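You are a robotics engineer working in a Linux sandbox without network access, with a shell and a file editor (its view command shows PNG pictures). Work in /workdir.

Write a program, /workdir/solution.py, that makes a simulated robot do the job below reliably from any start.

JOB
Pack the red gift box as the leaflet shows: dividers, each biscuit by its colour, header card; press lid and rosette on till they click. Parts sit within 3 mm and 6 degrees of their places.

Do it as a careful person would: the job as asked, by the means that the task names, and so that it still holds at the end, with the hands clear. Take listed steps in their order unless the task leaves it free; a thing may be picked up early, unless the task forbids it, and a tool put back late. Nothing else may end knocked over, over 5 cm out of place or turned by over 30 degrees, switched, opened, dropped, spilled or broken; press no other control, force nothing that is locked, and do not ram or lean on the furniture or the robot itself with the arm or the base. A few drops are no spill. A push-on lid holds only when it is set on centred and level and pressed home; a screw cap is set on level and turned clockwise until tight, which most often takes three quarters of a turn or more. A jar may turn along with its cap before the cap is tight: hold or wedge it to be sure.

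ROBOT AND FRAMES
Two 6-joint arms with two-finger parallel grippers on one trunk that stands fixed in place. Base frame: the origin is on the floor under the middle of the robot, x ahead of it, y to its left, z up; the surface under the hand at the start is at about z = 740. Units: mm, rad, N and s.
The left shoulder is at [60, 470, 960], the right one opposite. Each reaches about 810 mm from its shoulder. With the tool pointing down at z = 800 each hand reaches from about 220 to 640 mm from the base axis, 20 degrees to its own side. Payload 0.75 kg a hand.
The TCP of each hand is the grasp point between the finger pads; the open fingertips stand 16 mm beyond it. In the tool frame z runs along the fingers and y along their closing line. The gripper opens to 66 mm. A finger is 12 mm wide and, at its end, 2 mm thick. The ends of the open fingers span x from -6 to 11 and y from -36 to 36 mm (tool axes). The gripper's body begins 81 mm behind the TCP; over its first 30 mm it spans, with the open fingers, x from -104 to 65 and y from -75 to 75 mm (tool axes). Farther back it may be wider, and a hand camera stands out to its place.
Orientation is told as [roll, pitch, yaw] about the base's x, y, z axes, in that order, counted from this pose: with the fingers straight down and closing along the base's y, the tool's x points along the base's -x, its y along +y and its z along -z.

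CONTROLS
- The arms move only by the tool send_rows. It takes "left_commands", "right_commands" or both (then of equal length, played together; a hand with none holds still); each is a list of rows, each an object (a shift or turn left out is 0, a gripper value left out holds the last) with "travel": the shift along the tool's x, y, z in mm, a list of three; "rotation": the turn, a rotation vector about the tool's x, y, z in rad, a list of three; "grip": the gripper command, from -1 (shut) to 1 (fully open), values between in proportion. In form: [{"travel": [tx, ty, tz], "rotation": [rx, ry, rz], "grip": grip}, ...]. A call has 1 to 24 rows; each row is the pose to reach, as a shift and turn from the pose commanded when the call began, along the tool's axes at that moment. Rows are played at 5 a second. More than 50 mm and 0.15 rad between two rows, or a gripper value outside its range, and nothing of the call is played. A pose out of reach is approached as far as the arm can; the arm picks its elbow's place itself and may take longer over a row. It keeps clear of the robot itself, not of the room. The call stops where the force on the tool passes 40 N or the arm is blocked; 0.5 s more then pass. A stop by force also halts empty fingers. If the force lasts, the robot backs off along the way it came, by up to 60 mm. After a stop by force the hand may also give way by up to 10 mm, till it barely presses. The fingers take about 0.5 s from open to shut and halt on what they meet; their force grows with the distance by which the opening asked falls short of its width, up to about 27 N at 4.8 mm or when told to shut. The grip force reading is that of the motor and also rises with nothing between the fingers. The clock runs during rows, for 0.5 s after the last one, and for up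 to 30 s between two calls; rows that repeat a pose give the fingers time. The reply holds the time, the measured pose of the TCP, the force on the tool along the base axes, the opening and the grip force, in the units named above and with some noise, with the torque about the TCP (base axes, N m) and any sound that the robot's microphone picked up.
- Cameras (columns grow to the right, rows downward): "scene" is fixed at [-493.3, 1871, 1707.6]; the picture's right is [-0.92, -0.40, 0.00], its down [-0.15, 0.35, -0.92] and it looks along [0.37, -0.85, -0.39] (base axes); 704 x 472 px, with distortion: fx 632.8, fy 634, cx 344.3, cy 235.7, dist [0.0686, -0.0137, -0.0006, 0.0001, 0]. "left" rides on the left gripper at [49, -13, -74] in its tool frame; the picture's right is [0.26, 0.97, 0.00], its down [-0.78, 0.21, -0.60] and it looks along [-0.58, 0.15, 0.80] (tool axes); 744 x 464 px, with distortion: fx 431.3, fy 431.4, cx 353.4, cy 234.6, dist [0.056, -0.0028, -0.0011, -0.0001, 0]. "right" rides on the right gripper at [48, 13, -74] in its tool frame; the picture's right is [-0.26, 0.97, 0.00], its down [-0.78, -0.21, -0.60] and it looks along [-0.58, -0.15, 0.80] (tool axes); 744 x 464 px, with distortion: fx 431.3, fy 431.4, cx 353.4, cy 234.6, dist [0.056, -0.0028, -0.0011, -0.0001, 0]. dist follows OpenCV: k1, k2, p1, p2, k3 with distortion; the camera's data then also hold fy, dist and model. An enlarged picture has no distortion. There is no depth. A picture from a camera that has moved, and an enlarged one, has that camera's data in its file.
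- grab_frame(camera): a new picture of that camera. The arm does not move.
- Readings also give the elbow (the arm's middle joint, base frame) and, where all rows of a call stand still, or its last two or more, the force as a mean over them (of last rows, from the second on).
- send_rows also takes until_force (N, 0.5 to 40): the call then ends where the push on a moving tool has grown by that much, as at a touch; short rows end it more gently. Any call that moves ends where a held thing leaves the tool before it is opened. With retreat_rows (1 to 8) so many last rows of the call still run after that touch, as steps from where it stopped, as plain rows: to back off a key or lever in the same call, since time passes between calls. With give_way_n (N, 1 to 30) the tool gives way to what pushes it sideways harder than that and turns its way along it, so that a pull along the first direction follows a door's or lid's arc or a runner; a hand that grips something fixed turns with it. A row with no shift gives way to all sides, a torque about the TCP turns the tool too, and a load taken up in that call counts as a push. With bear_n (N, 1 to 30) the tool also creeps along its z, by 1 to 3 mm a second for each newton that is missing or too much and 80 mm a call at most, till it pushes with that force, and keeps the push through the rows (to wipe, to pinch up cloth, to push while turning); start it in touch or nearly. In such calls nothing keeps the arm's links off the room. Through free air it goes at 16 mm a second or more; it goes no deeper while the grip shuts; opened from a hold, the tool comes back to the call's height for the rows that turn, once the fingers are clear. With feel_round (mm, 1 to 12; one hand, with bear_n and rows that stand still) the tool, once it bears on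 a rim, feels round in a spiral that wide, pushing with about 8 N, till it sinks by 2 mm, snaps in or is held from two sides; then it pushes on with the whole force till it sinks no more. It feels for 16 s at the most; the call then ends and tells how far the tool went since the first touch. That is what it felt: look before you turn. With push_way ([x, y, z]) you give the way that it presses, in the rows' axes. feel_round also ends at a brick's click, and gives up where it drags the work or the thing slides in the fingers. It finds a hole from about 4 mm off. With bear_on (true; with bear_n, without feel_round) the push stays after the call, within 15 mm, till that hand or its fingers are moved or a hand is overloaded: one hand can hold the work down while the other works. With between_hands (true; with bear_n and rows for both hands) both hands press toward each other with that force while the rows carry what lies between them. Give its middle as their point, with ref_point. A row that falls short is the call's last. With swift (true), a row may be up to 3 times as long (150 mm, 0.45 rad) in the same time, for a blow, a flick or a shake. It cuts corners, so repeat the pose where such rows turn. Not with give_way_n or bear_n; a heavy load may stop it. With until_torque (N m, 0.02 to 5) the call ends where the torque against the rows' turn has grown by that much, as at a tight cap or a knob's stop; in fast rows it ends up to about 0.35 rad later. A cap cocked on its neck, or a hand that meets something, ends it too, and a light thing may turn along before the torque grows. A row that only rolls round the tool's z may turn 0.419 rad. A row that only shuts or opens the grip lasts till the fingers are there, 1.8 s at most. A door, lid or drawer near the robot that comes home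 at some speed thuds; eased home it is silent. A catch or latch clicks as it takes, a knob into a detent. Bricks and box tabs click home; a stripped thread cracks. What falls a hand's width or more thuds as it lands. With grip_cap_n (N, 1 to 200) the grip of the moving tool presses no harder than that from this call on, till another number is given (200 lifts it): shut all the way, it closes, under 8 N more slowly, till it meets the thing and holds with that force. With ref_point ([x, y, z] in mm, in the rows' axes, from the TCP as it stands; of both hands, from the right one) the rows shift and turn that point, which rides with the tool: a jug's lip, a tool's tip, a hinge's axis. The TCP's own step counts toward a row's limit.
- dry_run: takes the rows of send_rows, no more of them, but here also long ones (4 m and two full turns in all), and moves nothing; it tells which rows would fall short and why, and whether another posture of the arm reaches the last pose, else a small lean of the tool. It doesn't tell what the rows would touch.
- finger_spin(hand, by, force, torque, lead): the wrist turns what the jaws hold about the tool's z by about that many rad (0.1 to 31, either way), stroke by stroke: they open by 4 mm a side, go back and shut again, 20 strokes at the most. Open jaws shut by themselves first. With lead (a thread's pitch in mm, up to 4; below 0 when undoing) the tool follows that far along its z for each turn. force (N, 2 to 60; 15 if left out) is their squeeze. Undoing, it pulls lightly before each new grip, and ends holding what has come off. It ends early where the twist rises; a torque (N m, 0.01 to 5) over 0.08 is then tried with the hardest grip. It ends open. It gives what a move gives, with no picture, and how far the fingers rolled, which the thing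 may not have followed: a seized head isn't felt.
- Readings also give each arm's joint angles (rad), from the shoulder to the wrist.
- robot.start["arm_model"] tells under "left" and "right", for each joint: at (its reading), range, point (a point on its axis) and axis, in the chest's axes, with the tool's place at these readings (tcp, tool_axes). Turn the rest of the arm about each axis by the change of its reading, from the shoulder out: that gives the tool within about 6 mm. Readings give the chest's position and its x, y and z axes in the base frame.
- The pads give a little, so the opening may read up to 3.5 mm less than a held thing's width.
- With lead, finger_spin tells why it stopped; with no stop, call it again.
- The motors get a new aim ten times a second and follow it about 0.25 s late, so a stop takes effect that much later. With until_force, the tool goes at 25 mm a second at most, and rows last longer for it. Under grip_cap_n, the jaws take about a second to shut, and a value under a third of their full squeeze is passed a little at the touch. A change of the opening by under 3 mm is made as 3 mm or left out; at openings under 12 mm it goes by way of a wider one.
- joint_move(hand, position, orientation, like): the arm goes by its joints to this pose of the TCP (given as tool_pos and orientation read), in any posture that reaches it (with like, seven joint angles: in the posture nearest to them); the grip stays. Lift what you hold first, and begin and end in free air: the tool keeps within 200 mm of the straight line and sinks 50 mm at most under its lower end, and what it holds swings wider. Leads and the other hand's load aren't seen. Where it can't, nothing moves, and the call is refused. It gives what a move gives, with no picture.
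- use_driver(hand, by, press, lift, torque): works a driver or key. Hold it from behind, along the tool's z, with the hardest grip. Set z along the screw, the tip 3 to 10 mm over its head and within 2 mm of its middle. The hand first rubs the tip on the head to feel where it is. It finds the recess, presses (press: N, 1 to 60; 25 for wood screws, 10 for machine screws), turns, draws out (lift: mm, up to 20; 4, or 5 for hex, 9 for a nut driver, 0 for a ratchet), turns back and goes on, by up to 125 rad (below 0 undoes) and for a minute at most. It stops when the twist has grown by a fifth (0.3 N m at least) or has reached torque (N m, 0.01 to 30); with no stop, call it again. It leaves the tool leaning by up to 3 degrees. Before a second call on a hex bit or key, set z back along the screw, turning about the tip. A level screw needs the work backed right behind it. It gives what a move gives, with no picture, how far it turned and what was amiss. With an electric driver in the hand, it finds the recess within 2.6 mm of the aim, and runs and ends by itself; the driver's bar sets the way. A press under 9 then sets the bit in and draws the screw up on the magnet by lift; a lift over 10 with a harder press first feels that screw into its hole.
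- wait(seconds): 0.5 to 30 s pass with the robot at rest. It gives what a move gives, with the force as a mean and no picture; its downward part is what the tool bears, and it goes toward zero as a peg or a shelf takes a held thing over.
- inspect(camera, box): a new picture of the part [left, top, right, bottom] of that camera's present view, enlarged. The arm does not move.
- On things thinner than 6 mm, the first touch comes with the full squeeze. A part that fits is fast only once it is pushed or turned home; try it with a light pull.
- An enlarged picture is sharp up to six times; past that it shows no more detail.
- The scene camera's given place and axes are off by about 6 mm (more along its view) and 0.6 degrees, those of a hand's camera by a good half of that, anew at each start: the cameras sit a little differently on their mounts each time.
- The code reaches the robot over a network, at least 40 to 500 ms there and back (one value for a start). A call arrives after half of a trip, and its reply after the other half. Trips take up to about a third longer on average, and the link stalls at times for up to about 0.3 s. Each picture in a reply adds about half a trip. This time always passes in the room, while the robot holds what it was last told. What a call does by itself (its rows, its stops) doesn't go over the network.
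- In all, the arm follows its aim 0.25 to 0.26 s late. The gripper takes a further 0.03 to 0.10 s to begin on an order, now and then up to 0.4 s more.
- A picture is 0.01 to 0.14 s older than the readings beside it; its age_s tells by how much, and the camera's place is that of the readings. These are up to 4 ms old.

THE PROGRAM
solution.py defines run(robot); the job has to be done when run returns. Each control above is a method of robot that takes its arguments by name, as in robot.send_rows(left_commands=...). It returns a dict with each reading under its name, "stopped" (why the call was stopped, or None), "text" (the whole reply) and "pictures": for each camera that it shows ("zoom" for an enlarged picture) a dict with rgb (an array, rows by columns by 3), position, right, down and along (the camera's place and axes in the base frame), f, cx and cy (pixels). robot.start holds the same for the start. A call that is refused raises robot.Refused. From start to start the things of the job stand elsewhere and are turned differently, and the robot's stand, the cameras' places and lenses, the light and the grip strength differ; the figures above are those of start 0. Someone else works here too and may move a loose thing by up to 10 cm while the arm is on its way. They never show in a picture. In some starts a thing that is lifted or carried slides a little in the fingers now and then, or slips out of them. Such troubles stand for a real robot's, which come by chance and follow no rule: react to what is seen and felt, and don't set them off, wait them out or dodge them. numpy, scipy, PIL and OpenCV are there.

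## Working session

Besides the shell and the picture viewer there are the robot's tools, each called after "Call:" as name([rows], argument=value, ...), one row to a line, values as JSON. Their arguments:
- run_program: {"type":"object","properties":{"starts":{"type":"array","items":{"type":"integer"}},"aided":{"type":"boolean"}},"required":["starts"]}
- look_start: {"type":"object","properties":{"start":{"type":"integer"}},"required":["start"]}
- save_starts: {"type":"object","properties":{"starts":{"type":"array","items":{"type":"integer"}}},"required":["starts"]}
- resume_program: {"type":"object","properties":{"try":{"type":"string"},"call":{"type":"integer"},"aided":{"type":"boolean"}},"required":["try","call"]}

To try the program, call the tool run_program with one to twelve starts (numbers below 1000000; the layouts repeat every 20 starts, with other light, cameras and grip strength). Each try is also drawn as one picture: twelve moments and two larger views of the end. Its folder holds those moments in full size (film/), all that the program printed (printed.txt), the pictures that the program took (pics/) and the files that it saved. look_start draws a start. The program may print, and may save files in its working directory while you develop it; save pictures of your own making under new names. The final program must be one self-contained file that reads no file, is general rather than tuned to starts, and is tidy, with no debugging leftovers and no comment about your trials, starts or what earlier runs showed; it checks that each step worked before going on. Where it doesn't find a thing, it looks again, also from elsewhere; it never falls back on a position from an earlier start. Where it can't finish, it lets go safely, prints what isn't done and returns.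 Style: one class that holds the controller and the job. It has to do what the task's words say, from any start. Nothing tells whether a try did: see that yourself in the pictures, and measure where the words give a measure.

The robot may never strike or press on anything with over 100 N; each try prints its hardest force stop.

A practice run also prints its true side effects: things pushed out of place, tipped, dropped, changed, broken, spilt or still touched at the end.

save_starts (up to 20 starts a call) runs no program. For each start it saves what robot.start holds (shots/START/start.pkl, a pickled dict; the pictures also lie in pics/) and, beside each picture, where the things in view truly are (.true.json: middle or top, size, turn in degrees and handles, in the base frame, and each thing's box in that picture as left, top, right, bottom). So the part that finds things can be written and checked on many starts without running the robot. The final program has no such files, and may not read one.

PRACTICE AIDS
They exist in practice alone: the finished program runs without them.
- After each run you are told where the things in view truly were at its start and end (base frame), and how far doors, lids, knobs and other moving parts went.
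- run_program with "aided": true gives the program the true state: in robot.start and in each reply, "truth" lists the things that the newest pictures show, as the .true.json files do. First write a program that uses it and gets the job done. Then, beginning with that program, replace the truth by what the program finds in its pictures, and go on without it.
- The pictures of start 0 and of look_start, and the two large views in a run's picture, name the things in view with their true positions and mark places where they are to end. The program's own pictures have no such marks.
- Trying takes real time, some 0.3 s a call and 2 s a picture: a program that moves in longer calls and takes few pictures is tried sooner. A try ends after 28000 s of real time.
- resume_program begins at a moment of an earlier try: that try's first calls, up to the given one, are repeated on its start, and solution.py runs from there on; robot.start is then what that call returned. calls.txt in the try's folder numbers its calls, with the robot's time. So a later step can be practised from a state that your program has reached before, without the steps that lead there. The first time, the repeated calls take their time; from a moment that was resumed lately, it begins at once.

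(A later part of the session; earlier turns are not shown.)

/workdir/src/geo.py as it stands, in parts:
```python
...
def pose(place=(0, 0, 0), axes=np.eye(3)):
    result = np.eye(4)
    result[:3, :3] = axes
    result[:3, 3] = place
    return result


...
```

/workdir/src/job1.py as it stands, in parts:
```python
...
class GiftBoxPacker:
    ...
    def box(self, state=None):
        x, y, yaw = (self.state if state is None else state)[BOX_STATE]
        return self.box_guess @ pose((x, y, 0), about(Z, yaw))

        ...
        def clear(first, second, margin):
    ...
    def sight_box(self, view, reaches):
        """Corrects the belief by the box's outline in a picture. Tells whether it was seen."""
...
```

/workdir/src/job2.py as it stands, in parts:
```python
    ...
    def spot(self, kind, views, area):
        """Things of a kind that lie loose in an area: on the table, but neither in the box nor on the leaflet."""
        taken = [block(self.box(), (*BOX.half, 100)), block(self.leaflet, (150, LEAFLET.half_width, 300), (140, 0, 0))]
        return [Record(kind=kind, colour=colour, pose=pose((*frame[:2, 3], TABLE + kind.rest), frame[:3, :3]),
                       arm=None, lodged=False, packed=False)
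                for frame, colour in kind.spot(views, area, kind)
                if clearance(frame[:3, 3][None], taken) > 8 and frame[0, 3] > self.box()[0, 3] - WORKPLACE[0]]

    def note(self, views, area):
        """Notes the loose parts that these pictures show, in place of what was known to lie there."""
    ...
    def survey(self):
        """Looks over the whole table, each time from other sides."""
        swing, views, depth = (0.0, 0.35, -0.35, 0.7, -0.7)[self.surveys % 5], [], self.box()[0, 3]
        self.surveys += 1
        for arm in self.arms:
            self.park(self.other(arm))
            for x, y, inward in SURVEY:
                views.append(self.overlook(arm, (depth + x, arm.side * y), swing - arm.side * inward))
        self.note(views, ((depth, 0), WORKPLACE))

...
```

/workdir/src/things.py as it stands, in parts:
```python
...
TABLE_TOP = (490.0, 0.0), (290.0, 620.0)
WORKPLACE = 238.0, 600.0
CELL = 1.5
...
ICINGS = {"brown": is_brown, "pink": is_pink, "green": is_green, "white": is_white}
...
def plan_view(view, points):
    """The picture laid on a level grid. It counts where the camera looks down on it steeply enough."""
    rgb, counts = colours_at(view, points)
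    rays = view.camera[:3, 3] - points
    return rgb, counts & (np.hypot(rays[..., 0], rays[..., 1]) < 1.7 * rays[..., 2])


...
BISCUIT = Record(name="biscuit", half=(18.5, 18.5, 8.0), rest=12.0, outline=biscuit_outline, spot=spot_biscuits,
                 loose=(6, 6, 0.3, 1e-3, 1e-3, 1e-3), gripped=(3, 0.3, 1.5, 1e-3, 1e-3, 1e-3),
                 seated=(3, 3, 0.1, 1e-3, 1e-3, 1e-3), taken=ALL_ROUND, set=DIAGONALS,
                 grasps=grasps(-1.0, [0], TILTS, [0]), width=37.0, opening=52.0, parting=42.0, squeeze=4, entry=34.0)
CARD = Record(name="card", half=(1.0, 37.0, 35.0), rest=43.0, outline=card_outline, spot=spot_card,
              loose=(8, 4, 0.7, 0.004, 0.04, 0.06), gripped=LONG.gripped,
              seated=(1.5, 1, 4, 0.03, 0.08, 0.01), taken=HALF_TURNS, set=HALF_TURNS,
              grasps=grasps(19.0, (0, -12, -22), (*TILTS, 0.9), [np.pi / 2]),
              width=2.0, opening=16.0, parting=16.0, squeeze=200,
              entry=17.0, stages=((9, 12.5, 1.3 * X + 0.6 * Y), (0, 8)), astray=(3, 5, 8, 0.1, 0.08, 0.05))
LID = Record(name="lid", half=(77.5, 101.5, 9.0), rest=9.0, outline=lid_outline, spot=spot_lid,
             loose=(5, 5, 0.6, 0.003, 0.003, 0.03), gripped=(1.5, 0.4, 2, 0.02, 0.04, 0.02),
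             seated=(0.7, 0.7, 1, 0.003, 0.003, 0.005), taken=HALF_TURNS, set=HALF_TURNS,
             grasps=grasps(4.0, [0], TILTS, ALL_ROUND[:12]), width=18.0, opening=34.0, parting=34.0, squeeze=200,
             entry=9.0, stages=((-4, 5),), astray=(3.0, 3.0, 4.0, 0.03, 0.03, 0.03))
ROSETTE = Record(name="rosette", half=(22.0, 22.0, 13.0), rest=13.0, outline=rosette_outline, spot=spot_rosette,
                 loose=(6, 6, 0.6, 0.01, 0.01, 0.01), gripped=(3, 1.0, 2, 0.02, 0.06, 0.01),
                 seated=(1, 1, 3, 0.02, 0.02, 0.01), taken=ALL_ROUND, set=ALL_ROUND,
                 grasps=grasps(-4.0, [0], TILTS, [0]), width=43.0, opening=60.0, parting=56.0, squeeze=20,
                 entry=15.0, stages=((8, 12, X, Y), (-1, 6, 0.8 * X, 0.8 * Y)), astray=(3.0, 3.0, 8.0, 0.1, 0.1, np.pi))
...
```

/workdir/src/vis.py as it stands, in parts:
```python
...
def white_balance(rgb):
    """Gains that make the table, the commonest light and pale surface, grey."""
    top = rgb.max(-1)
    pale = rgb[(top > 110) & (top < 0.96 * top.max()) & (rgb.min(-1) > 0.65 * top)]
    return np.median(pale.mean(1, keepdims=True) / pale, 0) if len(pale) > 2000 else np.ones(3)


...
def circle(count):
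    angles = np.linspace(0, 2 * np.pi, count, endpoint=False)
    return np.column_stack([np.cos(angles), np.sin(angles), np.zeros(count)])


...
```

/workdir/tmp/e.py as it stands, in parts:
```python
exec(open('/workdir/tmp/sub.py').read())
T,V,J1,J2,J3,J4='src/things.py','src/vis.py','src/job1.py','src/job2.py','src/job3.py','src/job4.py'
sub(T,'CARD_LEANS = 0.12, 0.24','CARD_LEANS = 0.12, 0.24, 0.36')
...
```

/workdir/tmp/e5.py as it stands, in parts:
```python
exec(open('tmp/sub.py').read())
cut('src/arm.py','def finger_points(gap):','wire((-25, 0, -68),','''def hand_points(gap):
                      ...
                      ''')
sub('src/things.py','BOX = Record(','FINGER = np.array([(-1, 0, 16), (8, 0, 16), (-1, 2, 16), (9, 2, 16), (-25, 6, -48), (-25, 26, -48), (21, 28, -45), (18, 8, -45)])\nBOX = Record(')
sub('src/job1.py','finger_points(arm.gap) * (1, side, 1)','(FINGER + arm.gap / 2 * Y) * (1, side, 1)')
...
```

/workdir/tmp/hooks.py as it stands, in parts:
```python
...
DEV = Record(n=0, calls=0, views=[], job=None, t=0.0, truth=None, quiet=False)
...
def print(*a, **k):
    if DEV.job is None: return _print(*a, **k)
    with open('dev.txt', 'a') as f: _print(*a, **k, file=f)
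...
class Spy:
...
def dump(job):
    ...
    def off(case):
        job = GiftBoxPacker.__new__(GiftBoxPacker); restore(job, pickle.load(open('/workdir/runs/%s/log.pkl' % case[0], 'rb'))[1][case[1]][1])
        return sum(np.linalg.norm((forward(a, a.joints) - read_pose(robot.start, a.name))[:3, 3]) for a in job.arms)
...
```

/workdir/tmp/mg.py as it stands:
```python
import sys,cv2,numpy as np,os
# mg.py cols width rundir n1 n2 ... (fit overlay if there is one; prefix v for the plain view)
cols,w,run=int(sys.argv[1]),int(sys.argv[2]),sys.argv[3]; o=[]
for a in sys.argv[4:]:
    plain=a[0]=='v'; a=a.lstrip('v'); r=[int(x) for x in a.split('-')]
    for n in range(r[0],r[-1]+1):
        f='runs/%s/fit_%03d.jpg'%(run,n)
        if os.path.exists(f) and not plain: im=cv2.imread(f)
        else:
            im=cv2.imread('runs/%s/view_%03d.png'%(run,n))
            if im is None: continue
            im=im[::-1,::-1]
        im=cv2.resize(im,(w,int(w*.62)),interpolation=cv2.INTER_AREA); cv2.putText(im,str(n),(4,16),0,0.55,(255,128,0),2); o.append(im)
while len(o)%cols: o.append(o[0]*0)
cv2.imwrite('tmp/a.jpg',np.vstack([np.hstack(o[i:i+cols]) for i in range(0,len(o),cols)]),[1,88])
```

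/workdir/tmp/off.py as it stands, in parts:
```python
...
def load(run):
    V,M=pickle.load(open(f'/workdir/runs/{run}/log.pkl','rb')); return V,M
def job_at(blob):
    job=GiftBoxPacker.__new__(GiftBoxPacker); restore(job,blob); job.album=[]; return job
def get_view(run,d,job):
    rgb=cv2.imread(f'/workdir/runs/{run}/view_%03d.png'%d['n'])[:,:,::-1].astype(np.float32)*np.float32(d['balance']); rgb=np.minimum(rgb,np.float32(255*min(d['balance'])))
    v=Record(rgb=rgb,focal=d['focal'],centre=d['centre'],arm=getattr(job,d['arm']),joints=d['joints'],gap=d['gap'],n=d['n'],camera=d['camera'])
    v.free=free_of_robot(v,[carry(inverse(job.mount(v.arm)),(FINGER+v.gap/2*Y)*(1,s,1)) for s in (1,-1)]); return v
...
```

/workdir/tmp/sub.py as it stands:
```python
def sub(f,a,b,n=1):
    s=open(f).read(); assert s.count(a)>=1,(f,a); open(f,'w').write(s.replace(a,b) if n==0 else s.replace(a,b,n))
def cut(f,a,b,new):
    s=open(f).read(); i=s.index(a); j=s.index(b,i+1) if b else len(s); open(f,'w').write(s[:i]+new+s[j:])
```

View /workdir/tmp/a.jpg

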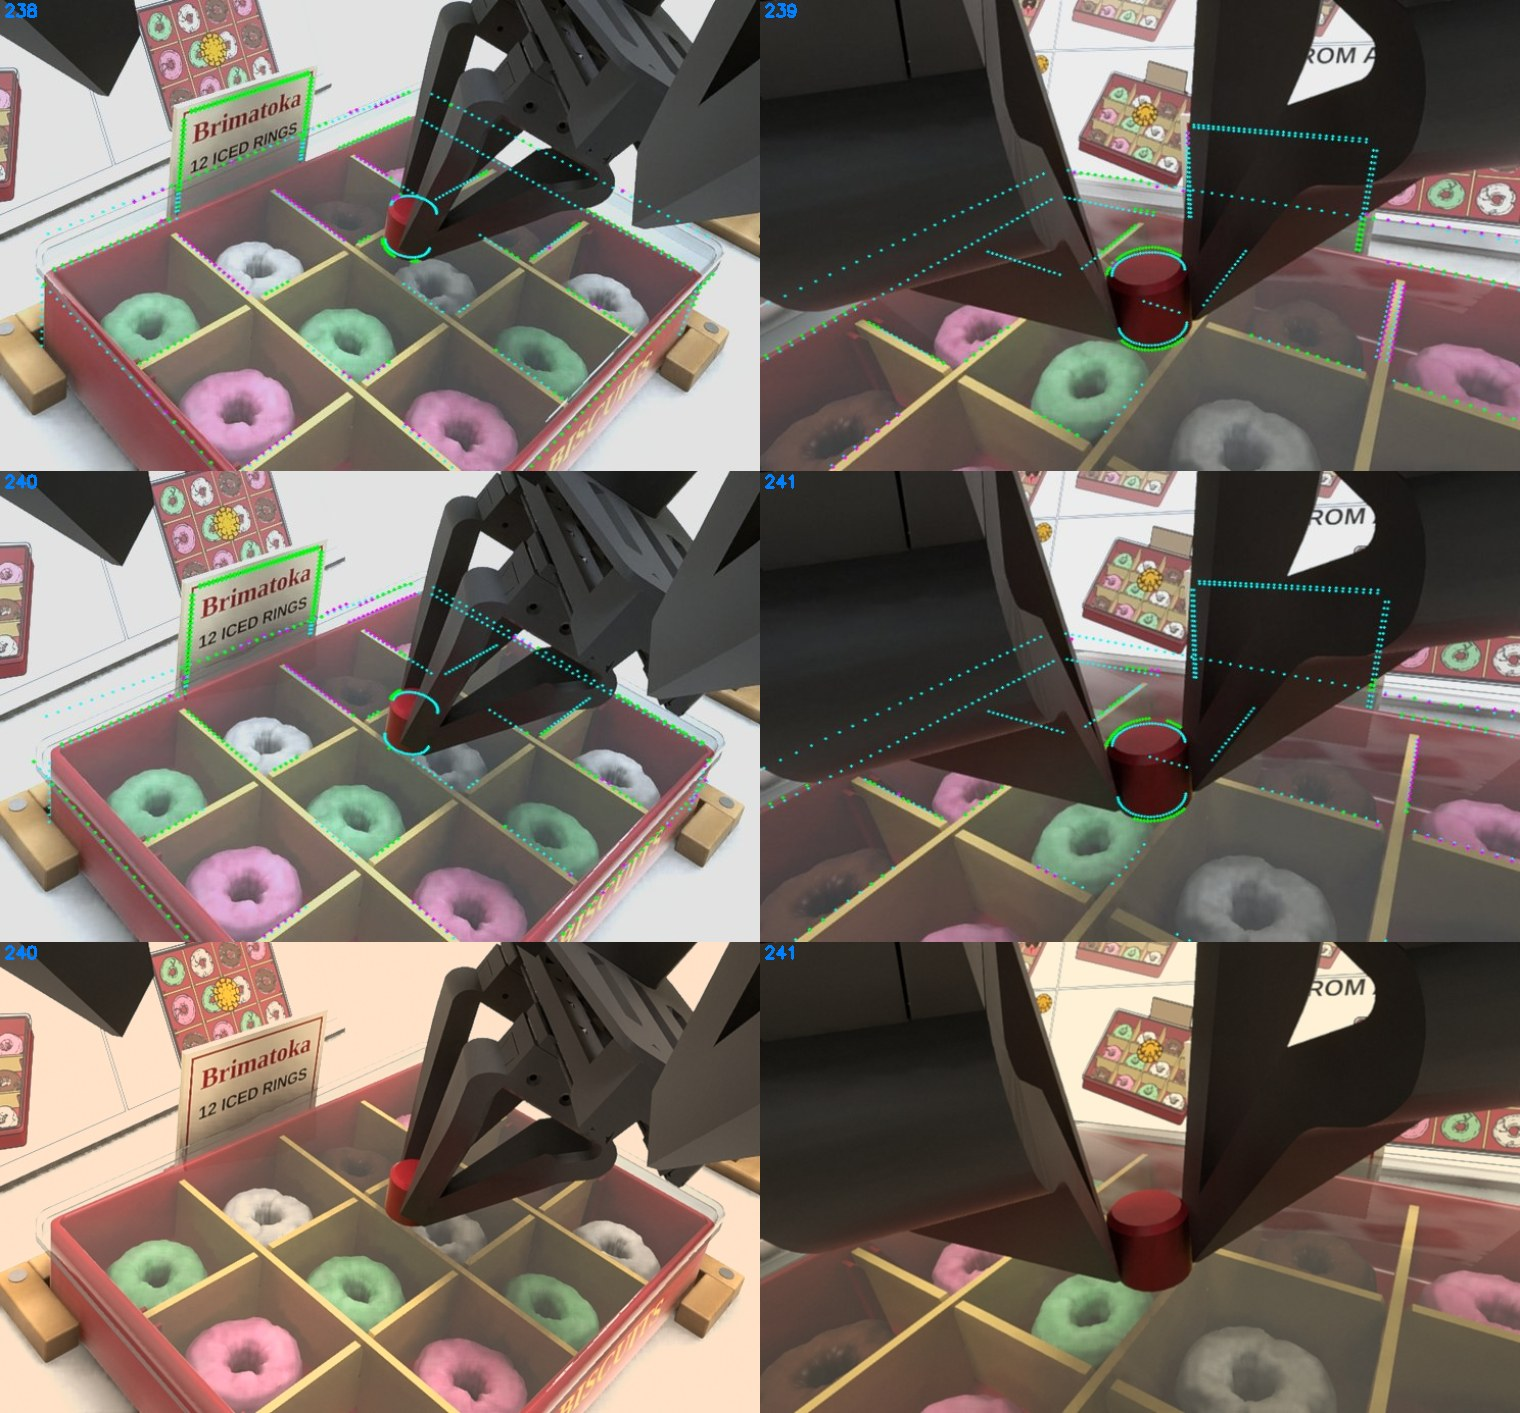

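```bash
cd /workdir; for f in runs/03[5-8]_start*/dev.txt; do awk -v f=$f '/^PICK lid/{p=1;n=0} /^PICK ros/{p=0} p&&/sight/&&/in hand/{last=$0; if(n==0){n=1; sub(/.*in hand/,"",$0); first=$0}} p&&/SINKS/{sub(/ *sight /,"",last); print substr(f,6,11), first, "|", last, $3, $5} p&&/PRESS/{print "      press", $2}' $f; done | cut -c1-200 | grep -v start42 | head -60
```

```text
036_start25  [0.7 -0.0 -0.7 | -0.6 0.6 -0.2] | True v277 120/199 rest 343/424 s5 48% in box [-0.0 1.3 38.9 | 0.5 -0.2 0.2] in hand [0.8 0.2 -0.7 | -0.7 0.4 -0.2] True 2.5
      press 1
036_start28  [2.6 -0.7 6.7 | -1.1 -0.1 -1.8] | True v217 99/132 rest 286/377 s2 70% in box [0.6 -0.4 38.4 | 0.3 0.5 -0.1] in hand [2.7 -0.1 6.7 | -1.1 0.6 -2.0] True 2.0
      press 2
036_start30  [0.2 -0.2 0.1 | -0.0 -0.1 -0.3] | True v268 126/166 rest 331/398 s4 68% in box [0.7 0.2 38.4 | 0.2 0.2 -0.1] in hand [0.2 -0.3 0.1 | -0.1 0.3 -0.2] True 1.4
      press 1
036_start33  [-0.8 -0.0 0.1 | -0.1 0.2 0.4] | True v226 90/196 rest 250/465 s27 43% in box [3.0 1.8 36.4 | 0.7 -0.6 -0.8] in hand [-1.8 -0.3 2.4 | 0.1 -0.3 1.2] True 1.0
      press 2
036_start46  [-0.7 -0.1 0.3 | 0.1 -0.1 0.4] | True v344 119/183 rest 230/463 s14 57% in box [-1.0 -0.8 39.3 | 0.1 -0.0 0.3] in hand [-0.3 -0.4 -0.1 | 0.2 -0.1 0.8] True 2.0
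      press 1
037_start38  [-0.2 -0.3 0.9 | 0.6 -0.9 0.6] | True v34 131/215 rest 49/85 s12 61% in box [0.0 1.5 38.6 | -0.1 -0.1 -0.3] in hand [0.4 0.1 -0.0 | -0.0 0.5 0.3] True 1.3
      press 1
037_start41  [1.3 0.3 -1.8 | -1.3 3.0 0.7] | True v34 144/214 rest 47/76 s7 53% in box [-0.1 0.2 39.7 | -0.1 -0.2 0.2] in hand [1.1 0.1 -1.0 | -1.7 3.1 0.3] True 2.7
      press 1
037_start46  [0.6 0.1 0.2 | 0.2 0.2 -0.1] | True v38 128/231 rest 56/83 s4 45% in box [1.0 -0.1 38.5 | 0.2 0.3 0.0] in hand [0.0 -0.1 1.3 | -0.6 0.1 -0.1] True 1.8
      press 2
038_start38  [1.6 0.0 -1.2 | -0.8 -0.1 -0.3] | True v257 151/207 rest 214/513 s11 53% in box [-0.4 -0.1 39.4 | -0.1 0.6 -0.2] in hand [2.4 -0.4 -2.3 | -1.0 1.1 -0.3] True 2.9
      press 1
038_start41  [0.8 -0.0 -0.1 | -0.2 0.3 -0.0] | True v222 106/142 rest 217/437 s9 70% in box [-0.9 0.5 39.3 | 0.5 0.3 0.2] in hand [1.5 0.1 -1.0 | -0.6 0.4 -0.2] True 3.1
      press 1
      press 4
      press 4
      press 1
038_start52  [0.7 0.2 -0.2 | -0.6 -0.0 0.0] | True v258 83/161 rest 223/430 s16 43% in box [2.9 0.8 41.7 | 0.2 1.7 0.1] in hand [0.4 0.1 -0.1 | -1.2 1.9 -0.2] False 6.9
038_start52  [0.7 0.2 -0.2 | -0.6 -0.0 0.0] | True v264 102/129 rest 238/404 s17 80% in box [-1.0 0.1 39.1 | 0.6 0.2 0.1] in hand [1.0 -0.2 -0.3 | -1.6 3.1 -0.3] True 2.8
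      press 1
038_start57  [-0.3 -0.1 0.2 | -0.2 0.6 0.1] | True v234 104/171 rest 330/413 s14 49% in box [0.9 0.8 37.5 | 1.2 0.2 0.3] in hand [-0.7 -0.0 1.5 | -1.2 0.7 -0.3] True 2.4
      press 1
038_start66  [2.0 0.7 -1.6 | 0.1 -1.0 0.2] | True v226 83/133 rest 335/385 s26 61% in box [0.6 0.9 38.5 | -0.1 0.1 -0.2] in hand [-0.4 -0.1 0.6 | -0.3 0.4 0.4] True 1.3
      press 1
```

```bash
cd /workdir; grep -h "^box\|^long\|^short" runs/038_start52/dev.txt | head -8 | cut -c1-600; python - <<'E'
import json,glob
for s in (12,32):
  for f in glob.glob(f'shots/{s}/**/*scene*.true.json',recursive=True):
    T=json.load(open(f)); T=T.get('things',T) if isinstance(T,dict) else T
    print(s,[(t['name'][:10],t.get('centre',t.get('top'))) for t in T if any(k in t['name'] for k in ('ros','lid','card','box'))])
E
ls runs/038_start52 | grep -v "view_\|fit_"
```

```text
box [ 491.06 -156.52] leaflet [154.79  34.97] 0
long (444 -400 -1) long (413 -400 -1) short(381 -401 0) short(350 -401 1) short(318 -401 0) lid(563 -421 0) card(323 -158 0) brown(480 210 0) pink(381 99 0) pink(564 254 0) green(498 274 0) green(546 190 0) green(398 164 0) brown(507 62 0) pink(465 147 0) brown(525 130 0) white(416 228 0) white(435 297 0) white(440 86 0)
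box [ 490.78 -156.36] leaflet [155.05  34.89] 0
long (443 -403 0) long (412 -403 0) short(382 -401 0) short(350 -401 0) short(318 -401 0) lid(561 -421 0) card(332 -158 0) brown(526 129 0) brown(480 212 0) brown(507 62 0) pink(564 255 0) green(546 190 0) pink(381 102 0) green(499 274 0) pink(465 147 0) green(397 165 0) white(415 230 0) white(441 82 0) white(435 297 0)
box [ 490.77 -156.34] leaflet [155.03  34.97] 0
long (442 -400 0) long (411 -400 0) short(381 -401 1) short(318 -401 0) lid(562 -422 1) card(330 -153 -2) brown(481 210 0) brown(527 128 0) green(499 274 0) brown(508 60 0) pink(380 99 0) pink(464 147 0) green(397 164 0) pink(565 255 0) green(547 190 0) white(418 226 0) white(434 292 0) white(442 80 0) short(350 -401 0)
box [ 492.93 -156.33] leaflet [152.68  35.81] 0
long (517 -156 -0) long (469 -156 -0) short(493 -204 -90) short(493 -108 -90) lid(493 -156 -0) card(580 -157 -0) brown(493 -228 45) brown(541 -181 45) green(495 -132 45) brown(445 -85 -45) pink(445 -132 45) pink(492 -84 45) green(445 -179 45) pink(541 -228 45) green(541 -85 45) white(541 -133 45) white(493 -181 45) white(444 -228 45) short(493 -156 -90)
12 []
32 []
calls.txt
dev.txt
film
film.png
log.pkl
pics
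printed.txt
solution.py
```

```bash
cd /workdir; ls runs/038_start52/film | head -20; cat runs/038_start52/printed.txt | tail -5; python - <<'E'
exec(open('/workdir/tmp/off.py').read())
V,M=load('038_start52')
seen={}
for d in V:
    T=d['truth'] or []
    for t in (T.get('things',T) if isinstance(T,dict) else T):
        if 'ros' in t['name']: seen.setdefault(str(t.get('centre')),[]).append(d['n'])
print(seen)
print([(d['n'],d['arm'][0],d['who'][:4]) for d in V[:32]])
E
python tmp/mg.py 4 470 038_start52 v14-29
```

```text
00_0s.png
01_54s.png
02_124s.png
03_206s.png
04_329s.png
05_513s.png
06_787s.png
07_989s.png
08_1219s.png
09_1509s.png
10_1953s.png
11_2333s.png
{}
[(0, 'l', 'cali'), (1, 'l', 'cali'), (2, 'r', 'cali'), (3, 'r', 'cali'), (4, 'r', 'find'), (5, 'r', 'cali'), (6, 'r', 'cali'), (7, 'r', 'cali'), (8, 'r', 'cali'), (9, 'r', 'cali'), (10, 'l', 'cali'), (11, 'l', 'cali'), (12, 'l', 'cali'), (13, 'l', 'cali'), (14, 'l', 'cali'), (15, 'l', 'over'), (16, 'l', 'over'), (17, 'l', 'over'), (18, 'l', 'over'), (19, 'l', 'over'), (20, 'l', 'over'), (21, 'l', 'over'), (22, 'r', 'over'), (23, 'r', 'over'), (24, 'r', 'over'), (25, 'r', 'over'), (26, 'r', 'over'), (27, 'r', 'over'), (28, 'r', 'over'), (29, 'l', 'over'), (30, 'l', 'over'), (31, 'l', 'over')]
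```

View /workdir/tmp/a.jpg

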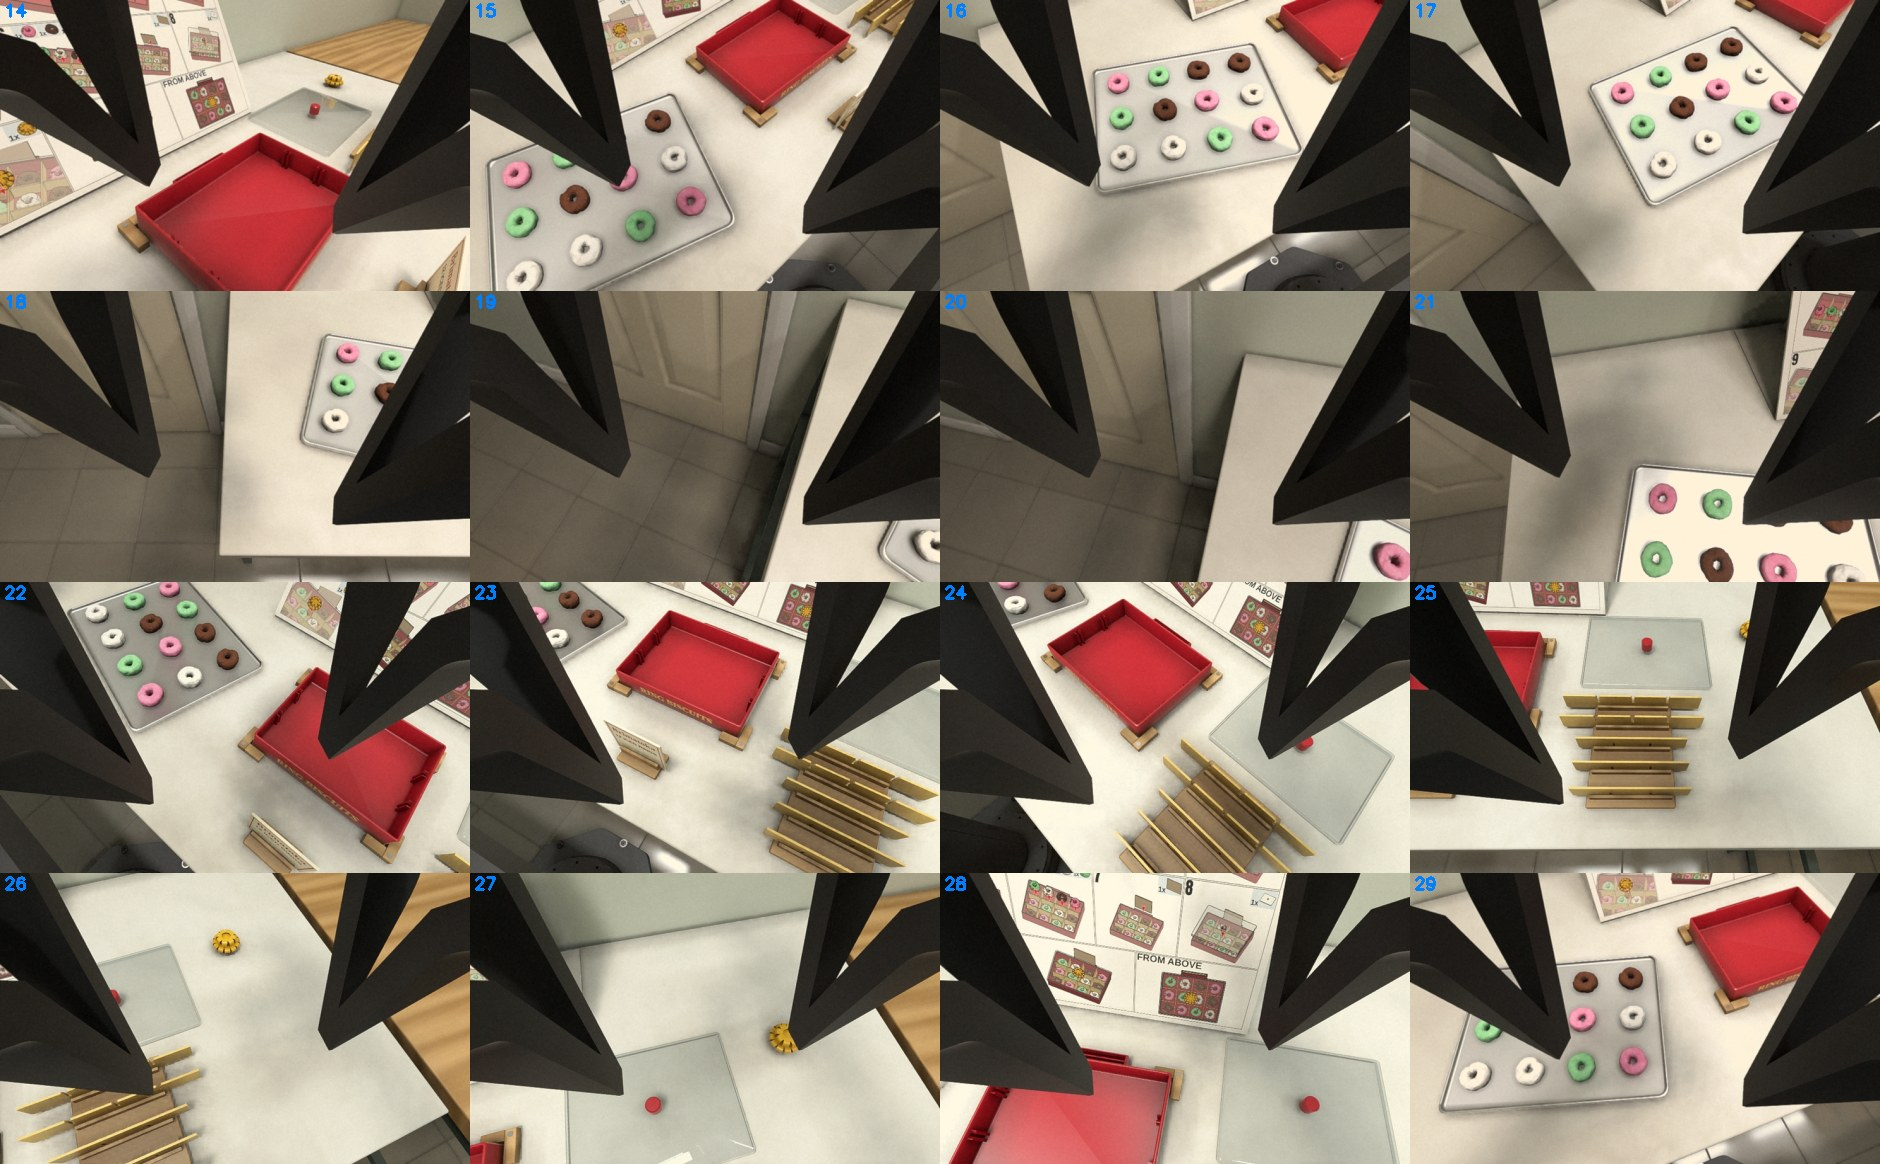

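```bash
cd /workdir; python - <<'E'
exec(open('tmp/sub.py').read())
sub('src/job2.py','''swing, views, depth = (0.0, 0.35, -0.35, 0.7, -0.7)[self.surveys % 5], [], self.box()[0, 3]''','''swing, views, middle = (0.0, 0.35, -0.35, 0.7, -0.7)[self.surveys % 5], [], self.box()[:2, 3]''')
sub('src/job2.py','(depth + x, arm.side * y), swing','middle + (x, arm.side * y), swing')
sub('src/job2.py','self.note(views, ((depth, 0), WORKPLACE))','self.note(views, (middle, WORKPLACE))')
sub('src/things.py','WORKPLACE = 238.0, 600.0','WORKPLACE = 238.0, 560.0')
E
grep -h "^box\|^long\|^short\|^lid" runs/038_start42/dev.txt | head -6 | cut -c1-600
grep -n "PICK card" runs/038_start*/dev.txt | cut -c1-170 | head -30
python - <<'E'
import json,glob,numpy as np
exec(open('/workdir/tmp/off.py').read())
for r in sorted(glob.glob('runs/03[3-8]_start*')):
    try: V,M=load(r[5:])
    except Exception: continue
    if 'surveyed' not in M: continue
    j=job_at(M['surveyed'][1]); B=j.box()[:2,3]
    print(r[5:],B.round(),[(t.kind.name[:3],(t.pose[:2,3]-B).round()) for t in j.things if t.kind in (LID,ROSETTE,CARD)], 'bisc y', [f([t.pose[1,3]-B[1] for t in j.things if t.kind is BISCUIT] or [0]).__round__() for f in (min,max)])
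E
```

```text
box [443.88  46.12] leaflet [132.03  93.17] 6
long (397 -199 1) long (367 -199 0) short(335 -199 0) short(304 -199 2) short(271 -200 0) lid(620 -263 -27) roset(283 -39 0) card(277 46 0) brown(374 402 0) brown(451 350 0) brown(463 282 0) pink(334 262 0) white(386 342 0) white(310 392 0) white(295 459 0) white(398 268 0)
box [443.69  46.05] leaflet [132.16  93.32] 6
long (397 -204 0) long (365 -200 0) short(270 -202 0) short(334 -202 0) short(303 -202 0) lid(620 -262 -30) roset(283 -38 0) brown(374 402 0) brown(452 350 0) brown(464 280 0) green(362 468 0) white(387 340 0) white(431 478 0) white(309 392 0) white(296 460 0) white(396 273 0) card(277 46 0) pink(334 262 0)
box [443.53  45.86] leaflet [132.33  93.5 ] 6
long (395 -198 0) long (364 -198 0) lid(619 -263 -27) roset(283 -39 0) card(276 37 2) brown(374 402 0) brown(450 350 0) brown(462 282 0) white(386 340 0) white(297 456 0) short(270 -202 0) short(334 -202 0) short(303 -202 0) green(362 468 0) white(431 478 0) white(309 392 0) white(396 273 0) pink(334 262 0)
runs/038_start38/dev.txt:507:PICK card None right cost 10.1 at [380.16  -9.35]  to [74.97  0.   36.76] offset -22.0 tilt 0.60 call 876 view 222
runs/038_start41/dev.txt:464:PICK card None right cost 1.5 at [ 276.98 -107.25]  to [87.3 -0.  39. ] offset -22.0 tilt 0.15 call 731 view 205
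runs/038_start42/dev.txt:408:PICK card None left cost 2.4 at [276.44  36.76]  to [87.3  0.  39. ] offset -22.0 tilt 0.30 call 657 view 223
runs/038_start47/dev.txt:455:PICK card None left cost 7.3 at [324.81  -0.75]  to [78.98  0.   38.  ] offset -22.0 tilt 0.45 call 753 view 200
runs/038_start52/dev.txt:493:PICK card None right cost 2.2 at [ 330.4  -153.41]  to [87.3  0.  39. ] offset -22.0 tilt 0.15 call 814 view 241
runs/038_start54/dev.txt:452:PICK card None right cost 5.1 at [334.67 -59.1 ]  to [87.3  0.  39. ] offset -22.0 tilt 0.60 call 705 view 201
runs/038_start54/dev.txt:458:PICK card None right cost 7.4 at [330.67 -58.6 ]  to [87.3  0.  39. ] offset -12.0 tilt 0.60 call 717 view 206
runs/038_start54/dev.txt:464:PICK card None right cost 10.2 at [330.42 -58.85]  to [83.11  0.   38.75] offset -22.0 tilt 0.30 call 730 view 211
runs/038_start54/dev.txt:470:PICK card None right cost 12.3 at [330.92 -58.35]  to [83.11  0.   38.75] offset -22.0 tilt 0.45 call 742 view 216
runs/038_start54/dev.txt:476:PICK card None right cost 14.3 at [329.17 -58.52]  to [83.11  0.   38.75] offset -12.0 tilt 0.45 call 754 view 221
runs/038_start54/dev.txt:482:PICK card None right cost 16.4 at [330.29 -58.72]  to [78.98  0.   38.  ] offset -12.0 tilt 0.30 call 766 view 226
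runs/038_start54/dev.txt:488:PICK card None right cost 18.5 at [330.79 -58.22]  to [78.98  0.   38.  ] offset -22.0 tilt 0.15 call 778 view 231
runs/038_start54/dev.txt:494:PICK card None right cost 20.5 at [329.72 -58.43]  to [78.98  0.   38.  ] offset 0.0 tilt 0.30 call 788 view 236
runs/038_start54/dev.txt:500:PICK card None right cost 22.5 at [330.22 -58.68]  to [83.11  0.   38.75] offset 0.0 tilt 0.45 call 800 view 241
runs/038_start54/dev.txt:506:PICK card None right cost 24.8 at [330.72 -58.93]  to [78.98  0.   38.  ] offset -12.0 tilt 0.15 call 812 view 246
runs/038_start57/dev.txt:468:PICK card None right cost 1.3 at [ 281.27 -153.75]  to [87.3  0.  39. ] offset -12.0 tilt 0.00 call 729 view 217
runs/038_start66/dev.txt:474:PICK card None right cost 7.9 at [369.55 -55.5 ]  to [74.97 -0.   36.76] offset -22.0 tilt 0.30 call 798 view 211
036_start25 [ 444. -102.] [('lid', array([ 137., -365.])), ('ros', array([-155., -379.])), ('car', array([-169.,    1.]))] bisc y [219, 433]
036_start28 [487.  -8.] [('lid', array([ 180., -371.])), ('ros', array([-120., -406.])), ('car', array([-168.,    1.]))] bisc y [176, 406]
036_start30 [ 441. -154.] [('lid', array([ 128., -360.])), ('ros', array([-152.,  -94.])), ('car', array([-166.,    2.]))] bisc y [211, 430]
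036_start33 [445.  44.] [('lid', array([  71., -264.])), ('ros', array([-172., -366.])), ('car', array([-168.,    0.]))] bisc y [232, 444]
036_start38 [539. -10.] [('lid', array([ 127., -366.])), ('ros', array([-113., -410.])), ('car', array([-169.,    3.]))] bisc y [206, 425]
036_start46 [538. -57.] [('lid', array([  97., -275.])), ('ros', array([-150., -389.])), ('car', array([-168.,    1.]))] bisc y [168, 387]
038_start38 [539. -10.] [('lid', array([ 127., -366.])), ('ros', array([-113., -410.])), ('car', array([-168.,    2.]))] bisc y [206, 425]
038_start41 [ 445. -109.] [('lid', array([  72., -264.])), ('ros', array([ -69., -407.])), ('car', array([-168.,    2.]))] bisc y [211, 437]
038_start42 [444.  46.] [('lid', array([ 175., -309.])), ('ros', array([-161.,  -85.])), ('car', array([-167.,   -9.]))] bisc y [217, 433]
038_start47 [493.   0.] [('lid', array([ 138., -315.])), ('ros', array([ -17., -413.])), ('car', array([-168.,   -1.]))] bisc y [214, 418]
038_start52 [ 491. -156.] [('lid', array([  71., -265.])), ('car', array([-160.,    3.]))] bisc y [216, 449]
038_start54 [495. -60.] [('lid', array([  56., -247.])), ('ros', array([  10., -480.])), ('car', array([-168.,    3.]))] bisc y [197, 404]
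038_start57 [ 440. -151.] [('lid', array([  72., -264.])), ('ros', array([-107., -429.])), ('car', array([-159.,   -3.]))] bisc y [204, 412]
038_start66 [538. -57.] [('lid', array([  98., -275.])), ('ros', array([-150., -388.])), ('car', array([-169.,    1.]))] bisc y [168, 390]
```

```bash
cd /workdir; cat tmp/d2.py; grep -n "^box\|^long\|^short\|^lid\|PICK\|Troub" runs/038_start42/dev.txt | sed -n 7,60p | cut -c1-260 | head -48; python tmp/mg.py 3 600 038_start42 v16 v17 v18 v19 v20 v21
```

```text
exec(open('/workdir/tmp/off.py').read()); DEV.quiet=True
import sys
for r in sorted(glob.glob('/workdir/runs/'+sys.argv[1])):
    run=r.split('/')[-1]
    try: V,M=load(run); o=[d['n'] for d in V if d['who']=='overlook']
    except Exception as e: continue
    if len(o)<12 or o[0]>20 or o[0]<10: continue
    job=job_at(V[o[0]]['state']); fix={}
    for a in job.arms: fix[a.name]=white_balance(np.vstack([get_view(run,d,job).rgb for d in V[5:o[0]] if d['arm']==a.name]))
    T=[t for t in V[o[0]]['truth'] if 'div' in t['name']]
    for k in range(0,min(len(o),42)-13,14):
        if o[k+13]!=o[0]+k+13: break
        views=[]
        for n in o[k:k+14]:
            job=job_at(V[n]['state']); d=dict(V[n]); d['balance']=d['balance']*fix[d['arm']]; v=get_view(run,d,job); job.sight_box(v,(5,2.5,1)); views.append(v)
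        job.things=[]; job.note(views,((job.box()[0,3],0),WORKPLACE)); out=[]
        for t in job.things:
            if t.kind in DIVIDERS:
                c=min(T,key=lambda u:np.linalg.norm(u['centre'][:2]-t.pose[:2,3]))
                out.append('%s%s(%.0f %.0f %.0f)'%(t.kind.name[0],'' if c['name'][0]==t.kind.name[0] else '!!',*(t.pose[:2,3]-c['centre'][:2]),np.degrees(yaw_of(t.pose))))
        print(run,k,[sum(t.kind is K for t in job.things) for K in KINDS],*out,flush=True)
21:PICK long divider None right cost 3.4 at [ 394.69 -198.25]  to [24.  0. 18.] offset -62.0 tilt 0.30 call 125 view 57
48:PICK long divider None right cost 2.5 at [ 363.94 -197.75]  to [-24.   0.  18.] offset -62.0 tilt 0.15 call 159 view 70
75:PICK short divider None right cost 5.2 at [ 302.63 -201.5 ] MEET to [ 0. 48. 18.] offset -60.0 tilt 0.85 call 190 view 83
111:PICK short divider None right cost 4.0 at [ 334.13 -201.5 ]  to [ 0.  0. 18.] offset -45.0 tilt 0.30 call 240 view 99
140:PICK short divider None right cost 2.5 at [ 270.38 -201.75]  to [  0. -48.  18.] offset -45.0 tilt 0.00 call 281 view 114
167:PICK biscuit brown left cost 1.3 at [373.69 402.  ]  to [-48.  72.  12.] offset 0.0 tilt 0.00 call 326 view 127
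184:PICK biscuit pink left cost 1.4 at [333.53 262.5 ]  to [-48.  24.  12.] offset 0.0 tilt 0.00 call 351 view 134
201:PICK biscuit green left cost 1.6 at [361.88 468.  ]  to [-48. -24.  12.] offset 0.0 tilt 0.15 call 378 view 141
218:PICK biscuit white left cost 2.0 at [430.88 478.5 ]  to [-48. -72.  12.] offset 0.0 tilt 0.30 call 403 view 148
220:Trouble: the biscuit is not where it was
222:box [441.11  45.16] leaflet [134.45  94.63] 6
223:long (465 45 -0) long (417 45 -0) brown(393 118 -45) short(441 -3 -90) short(441 45 -90) short(441 93 -90) green(392 21 -45) pink(392 68 -45) brown(451 350 0) pink(430 479 0) green(320 323 0) green(442 413 0) brown(464 280 0) pink(389 341 0) white(307 388 
224:PICK biscuit white left cost 2.0 at [396.38 273.  ]  to [-48. -72.  12.] offset 0.0 tilt 0.30 call 412 view 152
241:PICK biscuit pink left cost 1.4 at [389.38 341.  ]  to [-0. 72. 12.] offset 0.0 tilt 0.00 call 438 view 159
258:PICK biscuit green left cost 1.2 at [320.38 323.  ]  to [ 0. 24. 12.] offset 0.0 tilt 0.15 call 461 view 166
275:PICK biscuit white left cost 1.5 at [297.19 456.  ]  to [  0. -24.  12.] offset 0.0 tilt 0.15 call 487 view 173
292:PICK biscuit brown left cost 2.1 at [464.38 279.5 ]  to [ -0. -72.  12.] offset 0.0 tilt 0.30 call 513 view 180
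309:PICK biscuit green left cost 1.6 at [441.88 413.  ]  to [48. 72. 12.] offset 0.0 tilt 0.15 call 540 view 187
326:PICK biscuit white left cost 1.7 at [306.88 387.5 ]  to [48. 24. 12.] offset 0.0 tilt 0.15 call 562 view 194
343:PICK biscuit brown left cost 1.9 at [450.88 350.  ]  to [ 48. -24.  12.] offset 0.0 tilt 0.30 call 587 view 201
360:PICK biscuit pink left cost 5.5 at [429.88 479.  ]  to [ 48. -72.  12.] offset 0.0 tilt 0.45 call 615 view 210
408:PICK card None left cost 2.4 at [276.44  36.76]  to [87.3  0.  39. ] offset -22.0 tilt 0.30 call 657 view 223
431:PICK lid None right cost 2.2 at [ 618.94 -263.25]  to [ 0.   0.  37.5] offset 0.0 tilt 0.45 call 691 view 235
449:Trouble: the lid is not seen in the hand
462:Trouble: the lid is not seen in the hand
510:Trouble: the lid does not go on
516:PICK lid None right cost 8.3 at [ 618.94 -263.25]  to [ 0.   0.  37.5] offset 0.0 tilt 0.45 call 815 view 284
569:Trouble: the lid does not go on
619:Trouble: the lid does not go on
632:Trouble: the lid is not seen in the hand
638:PICK lid None right cost 14.5 at [ 618.94 -263.25]  to [ 0.   0.  37.5] offset 0.0 tilt 0.45 call 1001 view 355
656:Trouble: the lid is not seen in the hand
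680:Trouble: the lid is not seen in the hand
695:Trouble: the lid is not seen in the hand
701:PICK lid None right cost 20.5 at [ 618.94 -263.25]  to [ 0.   0.  37.5] offset 0.0 tilt 0.60 call 1105 view 392
719:Trouble: the lid is not seen in the hand
769:Trouble: the lid does not go on
782:Trouble: the lid is not seen in the hand
788:PICK lid None right cost 26.7 at [ 618.94 -263.25]  to [ 0.   0.  37.5] offset 0.0 tilt 0.30 call 1224 view 443
810:Trouble: the right arm cannot reach along its way
811:Trouble: the right arm cannot reach its goal
813:Trouble: the right arm cannot reach its goal
819:PICK lid None right cost 32.8 at [ 618.94 -263.25]  to [ 0.   0.  37.5] offset 0.0 tilt 0.45 call 1282 view 456
860:PICK rosette None left cost 1.7 at [282.94 -39.  ]  to [ 0.  0. 53.] offset 0.0 tilt 0.15 call 1339 view 477
```

View /workdir/tmp/a.jpg

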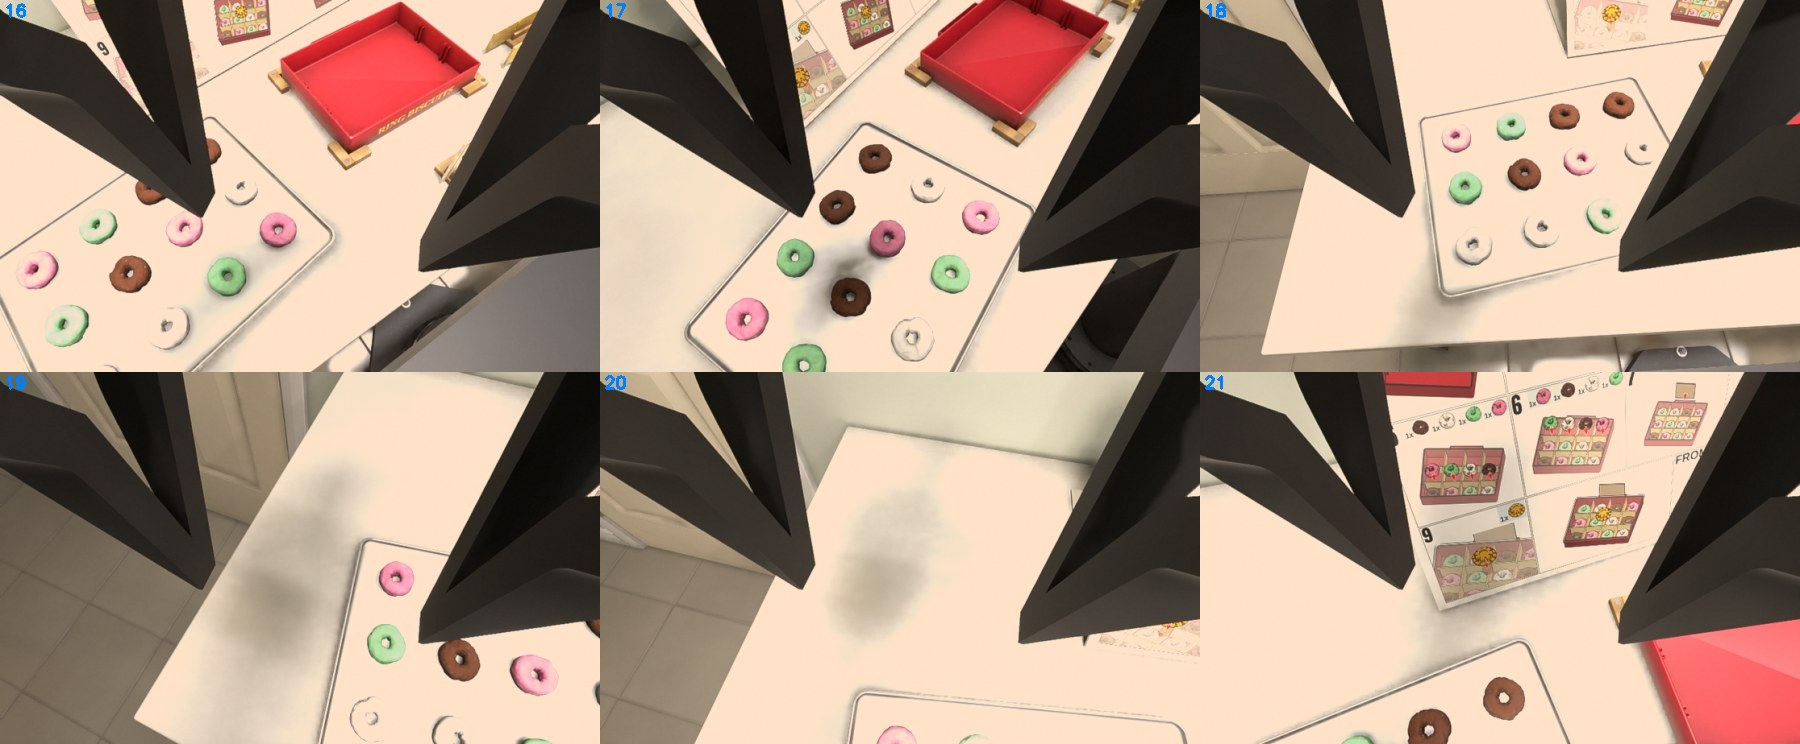

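```bash
cd /workdir; cat > tmp/c1.py <<'E'
exec(open('/workdir/tmp/off.py').read()); DEV.quiet=True
import sys
out={}
for r in sorted(glob.glob('/workdir/runs/03[6-8]_start*')):
    run=r.split('/')[-1]
    try: V,M=load(run); o=[d['n'] for d in V if d['who']=='overlook']
    except Exception as e: continue
    if len(o)<12 or o[0]>20 or o[0]<10: continue
    job=job_at(V[o[0]]['state']); fix={}
    for a in job.arms: fix[a.name]=white_balance(np.vstack([get_view(run,d,job).rgb for d in V[5:o[0]] if d['arm']==a.name]))
    for k in range(0,min(len(o),42)-13,14):
        if o[k+13]!=o[0]+k+13: break
        views=[]
        for n in o[k:k+14]:
            job=job_at(V[n]['state']); d=dict(V[n]); d['balance']=d['balance']*fix[d['arm']]; v=get_view(run,d,job); job.sight_box(v,(5,2.5,1)); views.append(v)
        keep=dict(ICINGS); ICINGS.clear(); ICINGS['any']=lambda rgb: np.ones(len(rgb),bool)
        found=job.spot(BISCUIT,views,(job.box()[:2,3],WORKPLACE)); ICINGS.clear(); ICINGS.update(keep)
        rows=[]
        for t in found:
            icing=np.array([r*circle(48)+h*Z for r,h in ((11,5),(15,3))]); place=t.pose[:3,3]+Z
            rows.append((place,[rgb[counts] for rgb,counts in (plan_view(v,place+icing) for v in views) if counts.any()]))
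        out[run,k]=rows; print(run,k,len(rows),flush=True)
pickle.dump(out,open('tmp/c1.pkl','wb'))
E
python tmp/c1.py 2>&1 | tr '\n' ';'
```

```text
036_start25 0 13;036_start25 14 13;036_start25 28 13;036_start28 0 14;036_start30 0 13;036_start30 14 14;036_start30 28 13;036_start33 0 13;036_start38 0 13;036_start38 14 13;036_start38 28 13;036_start46 0 14;037_start38 0 13;037_start41 0 13;037_start46 0 14;038_start38 0 13;038_start41 0 14;038_start42 0 14;038_start42 14 13;038_start42 28 11;038_start47 0 14;038_start52 0 14;038_start52 14 14;038_start52 28 13;038_start54 0 14;038_start57 0 14;038_start57 14 14;038_start66 0 13;
```

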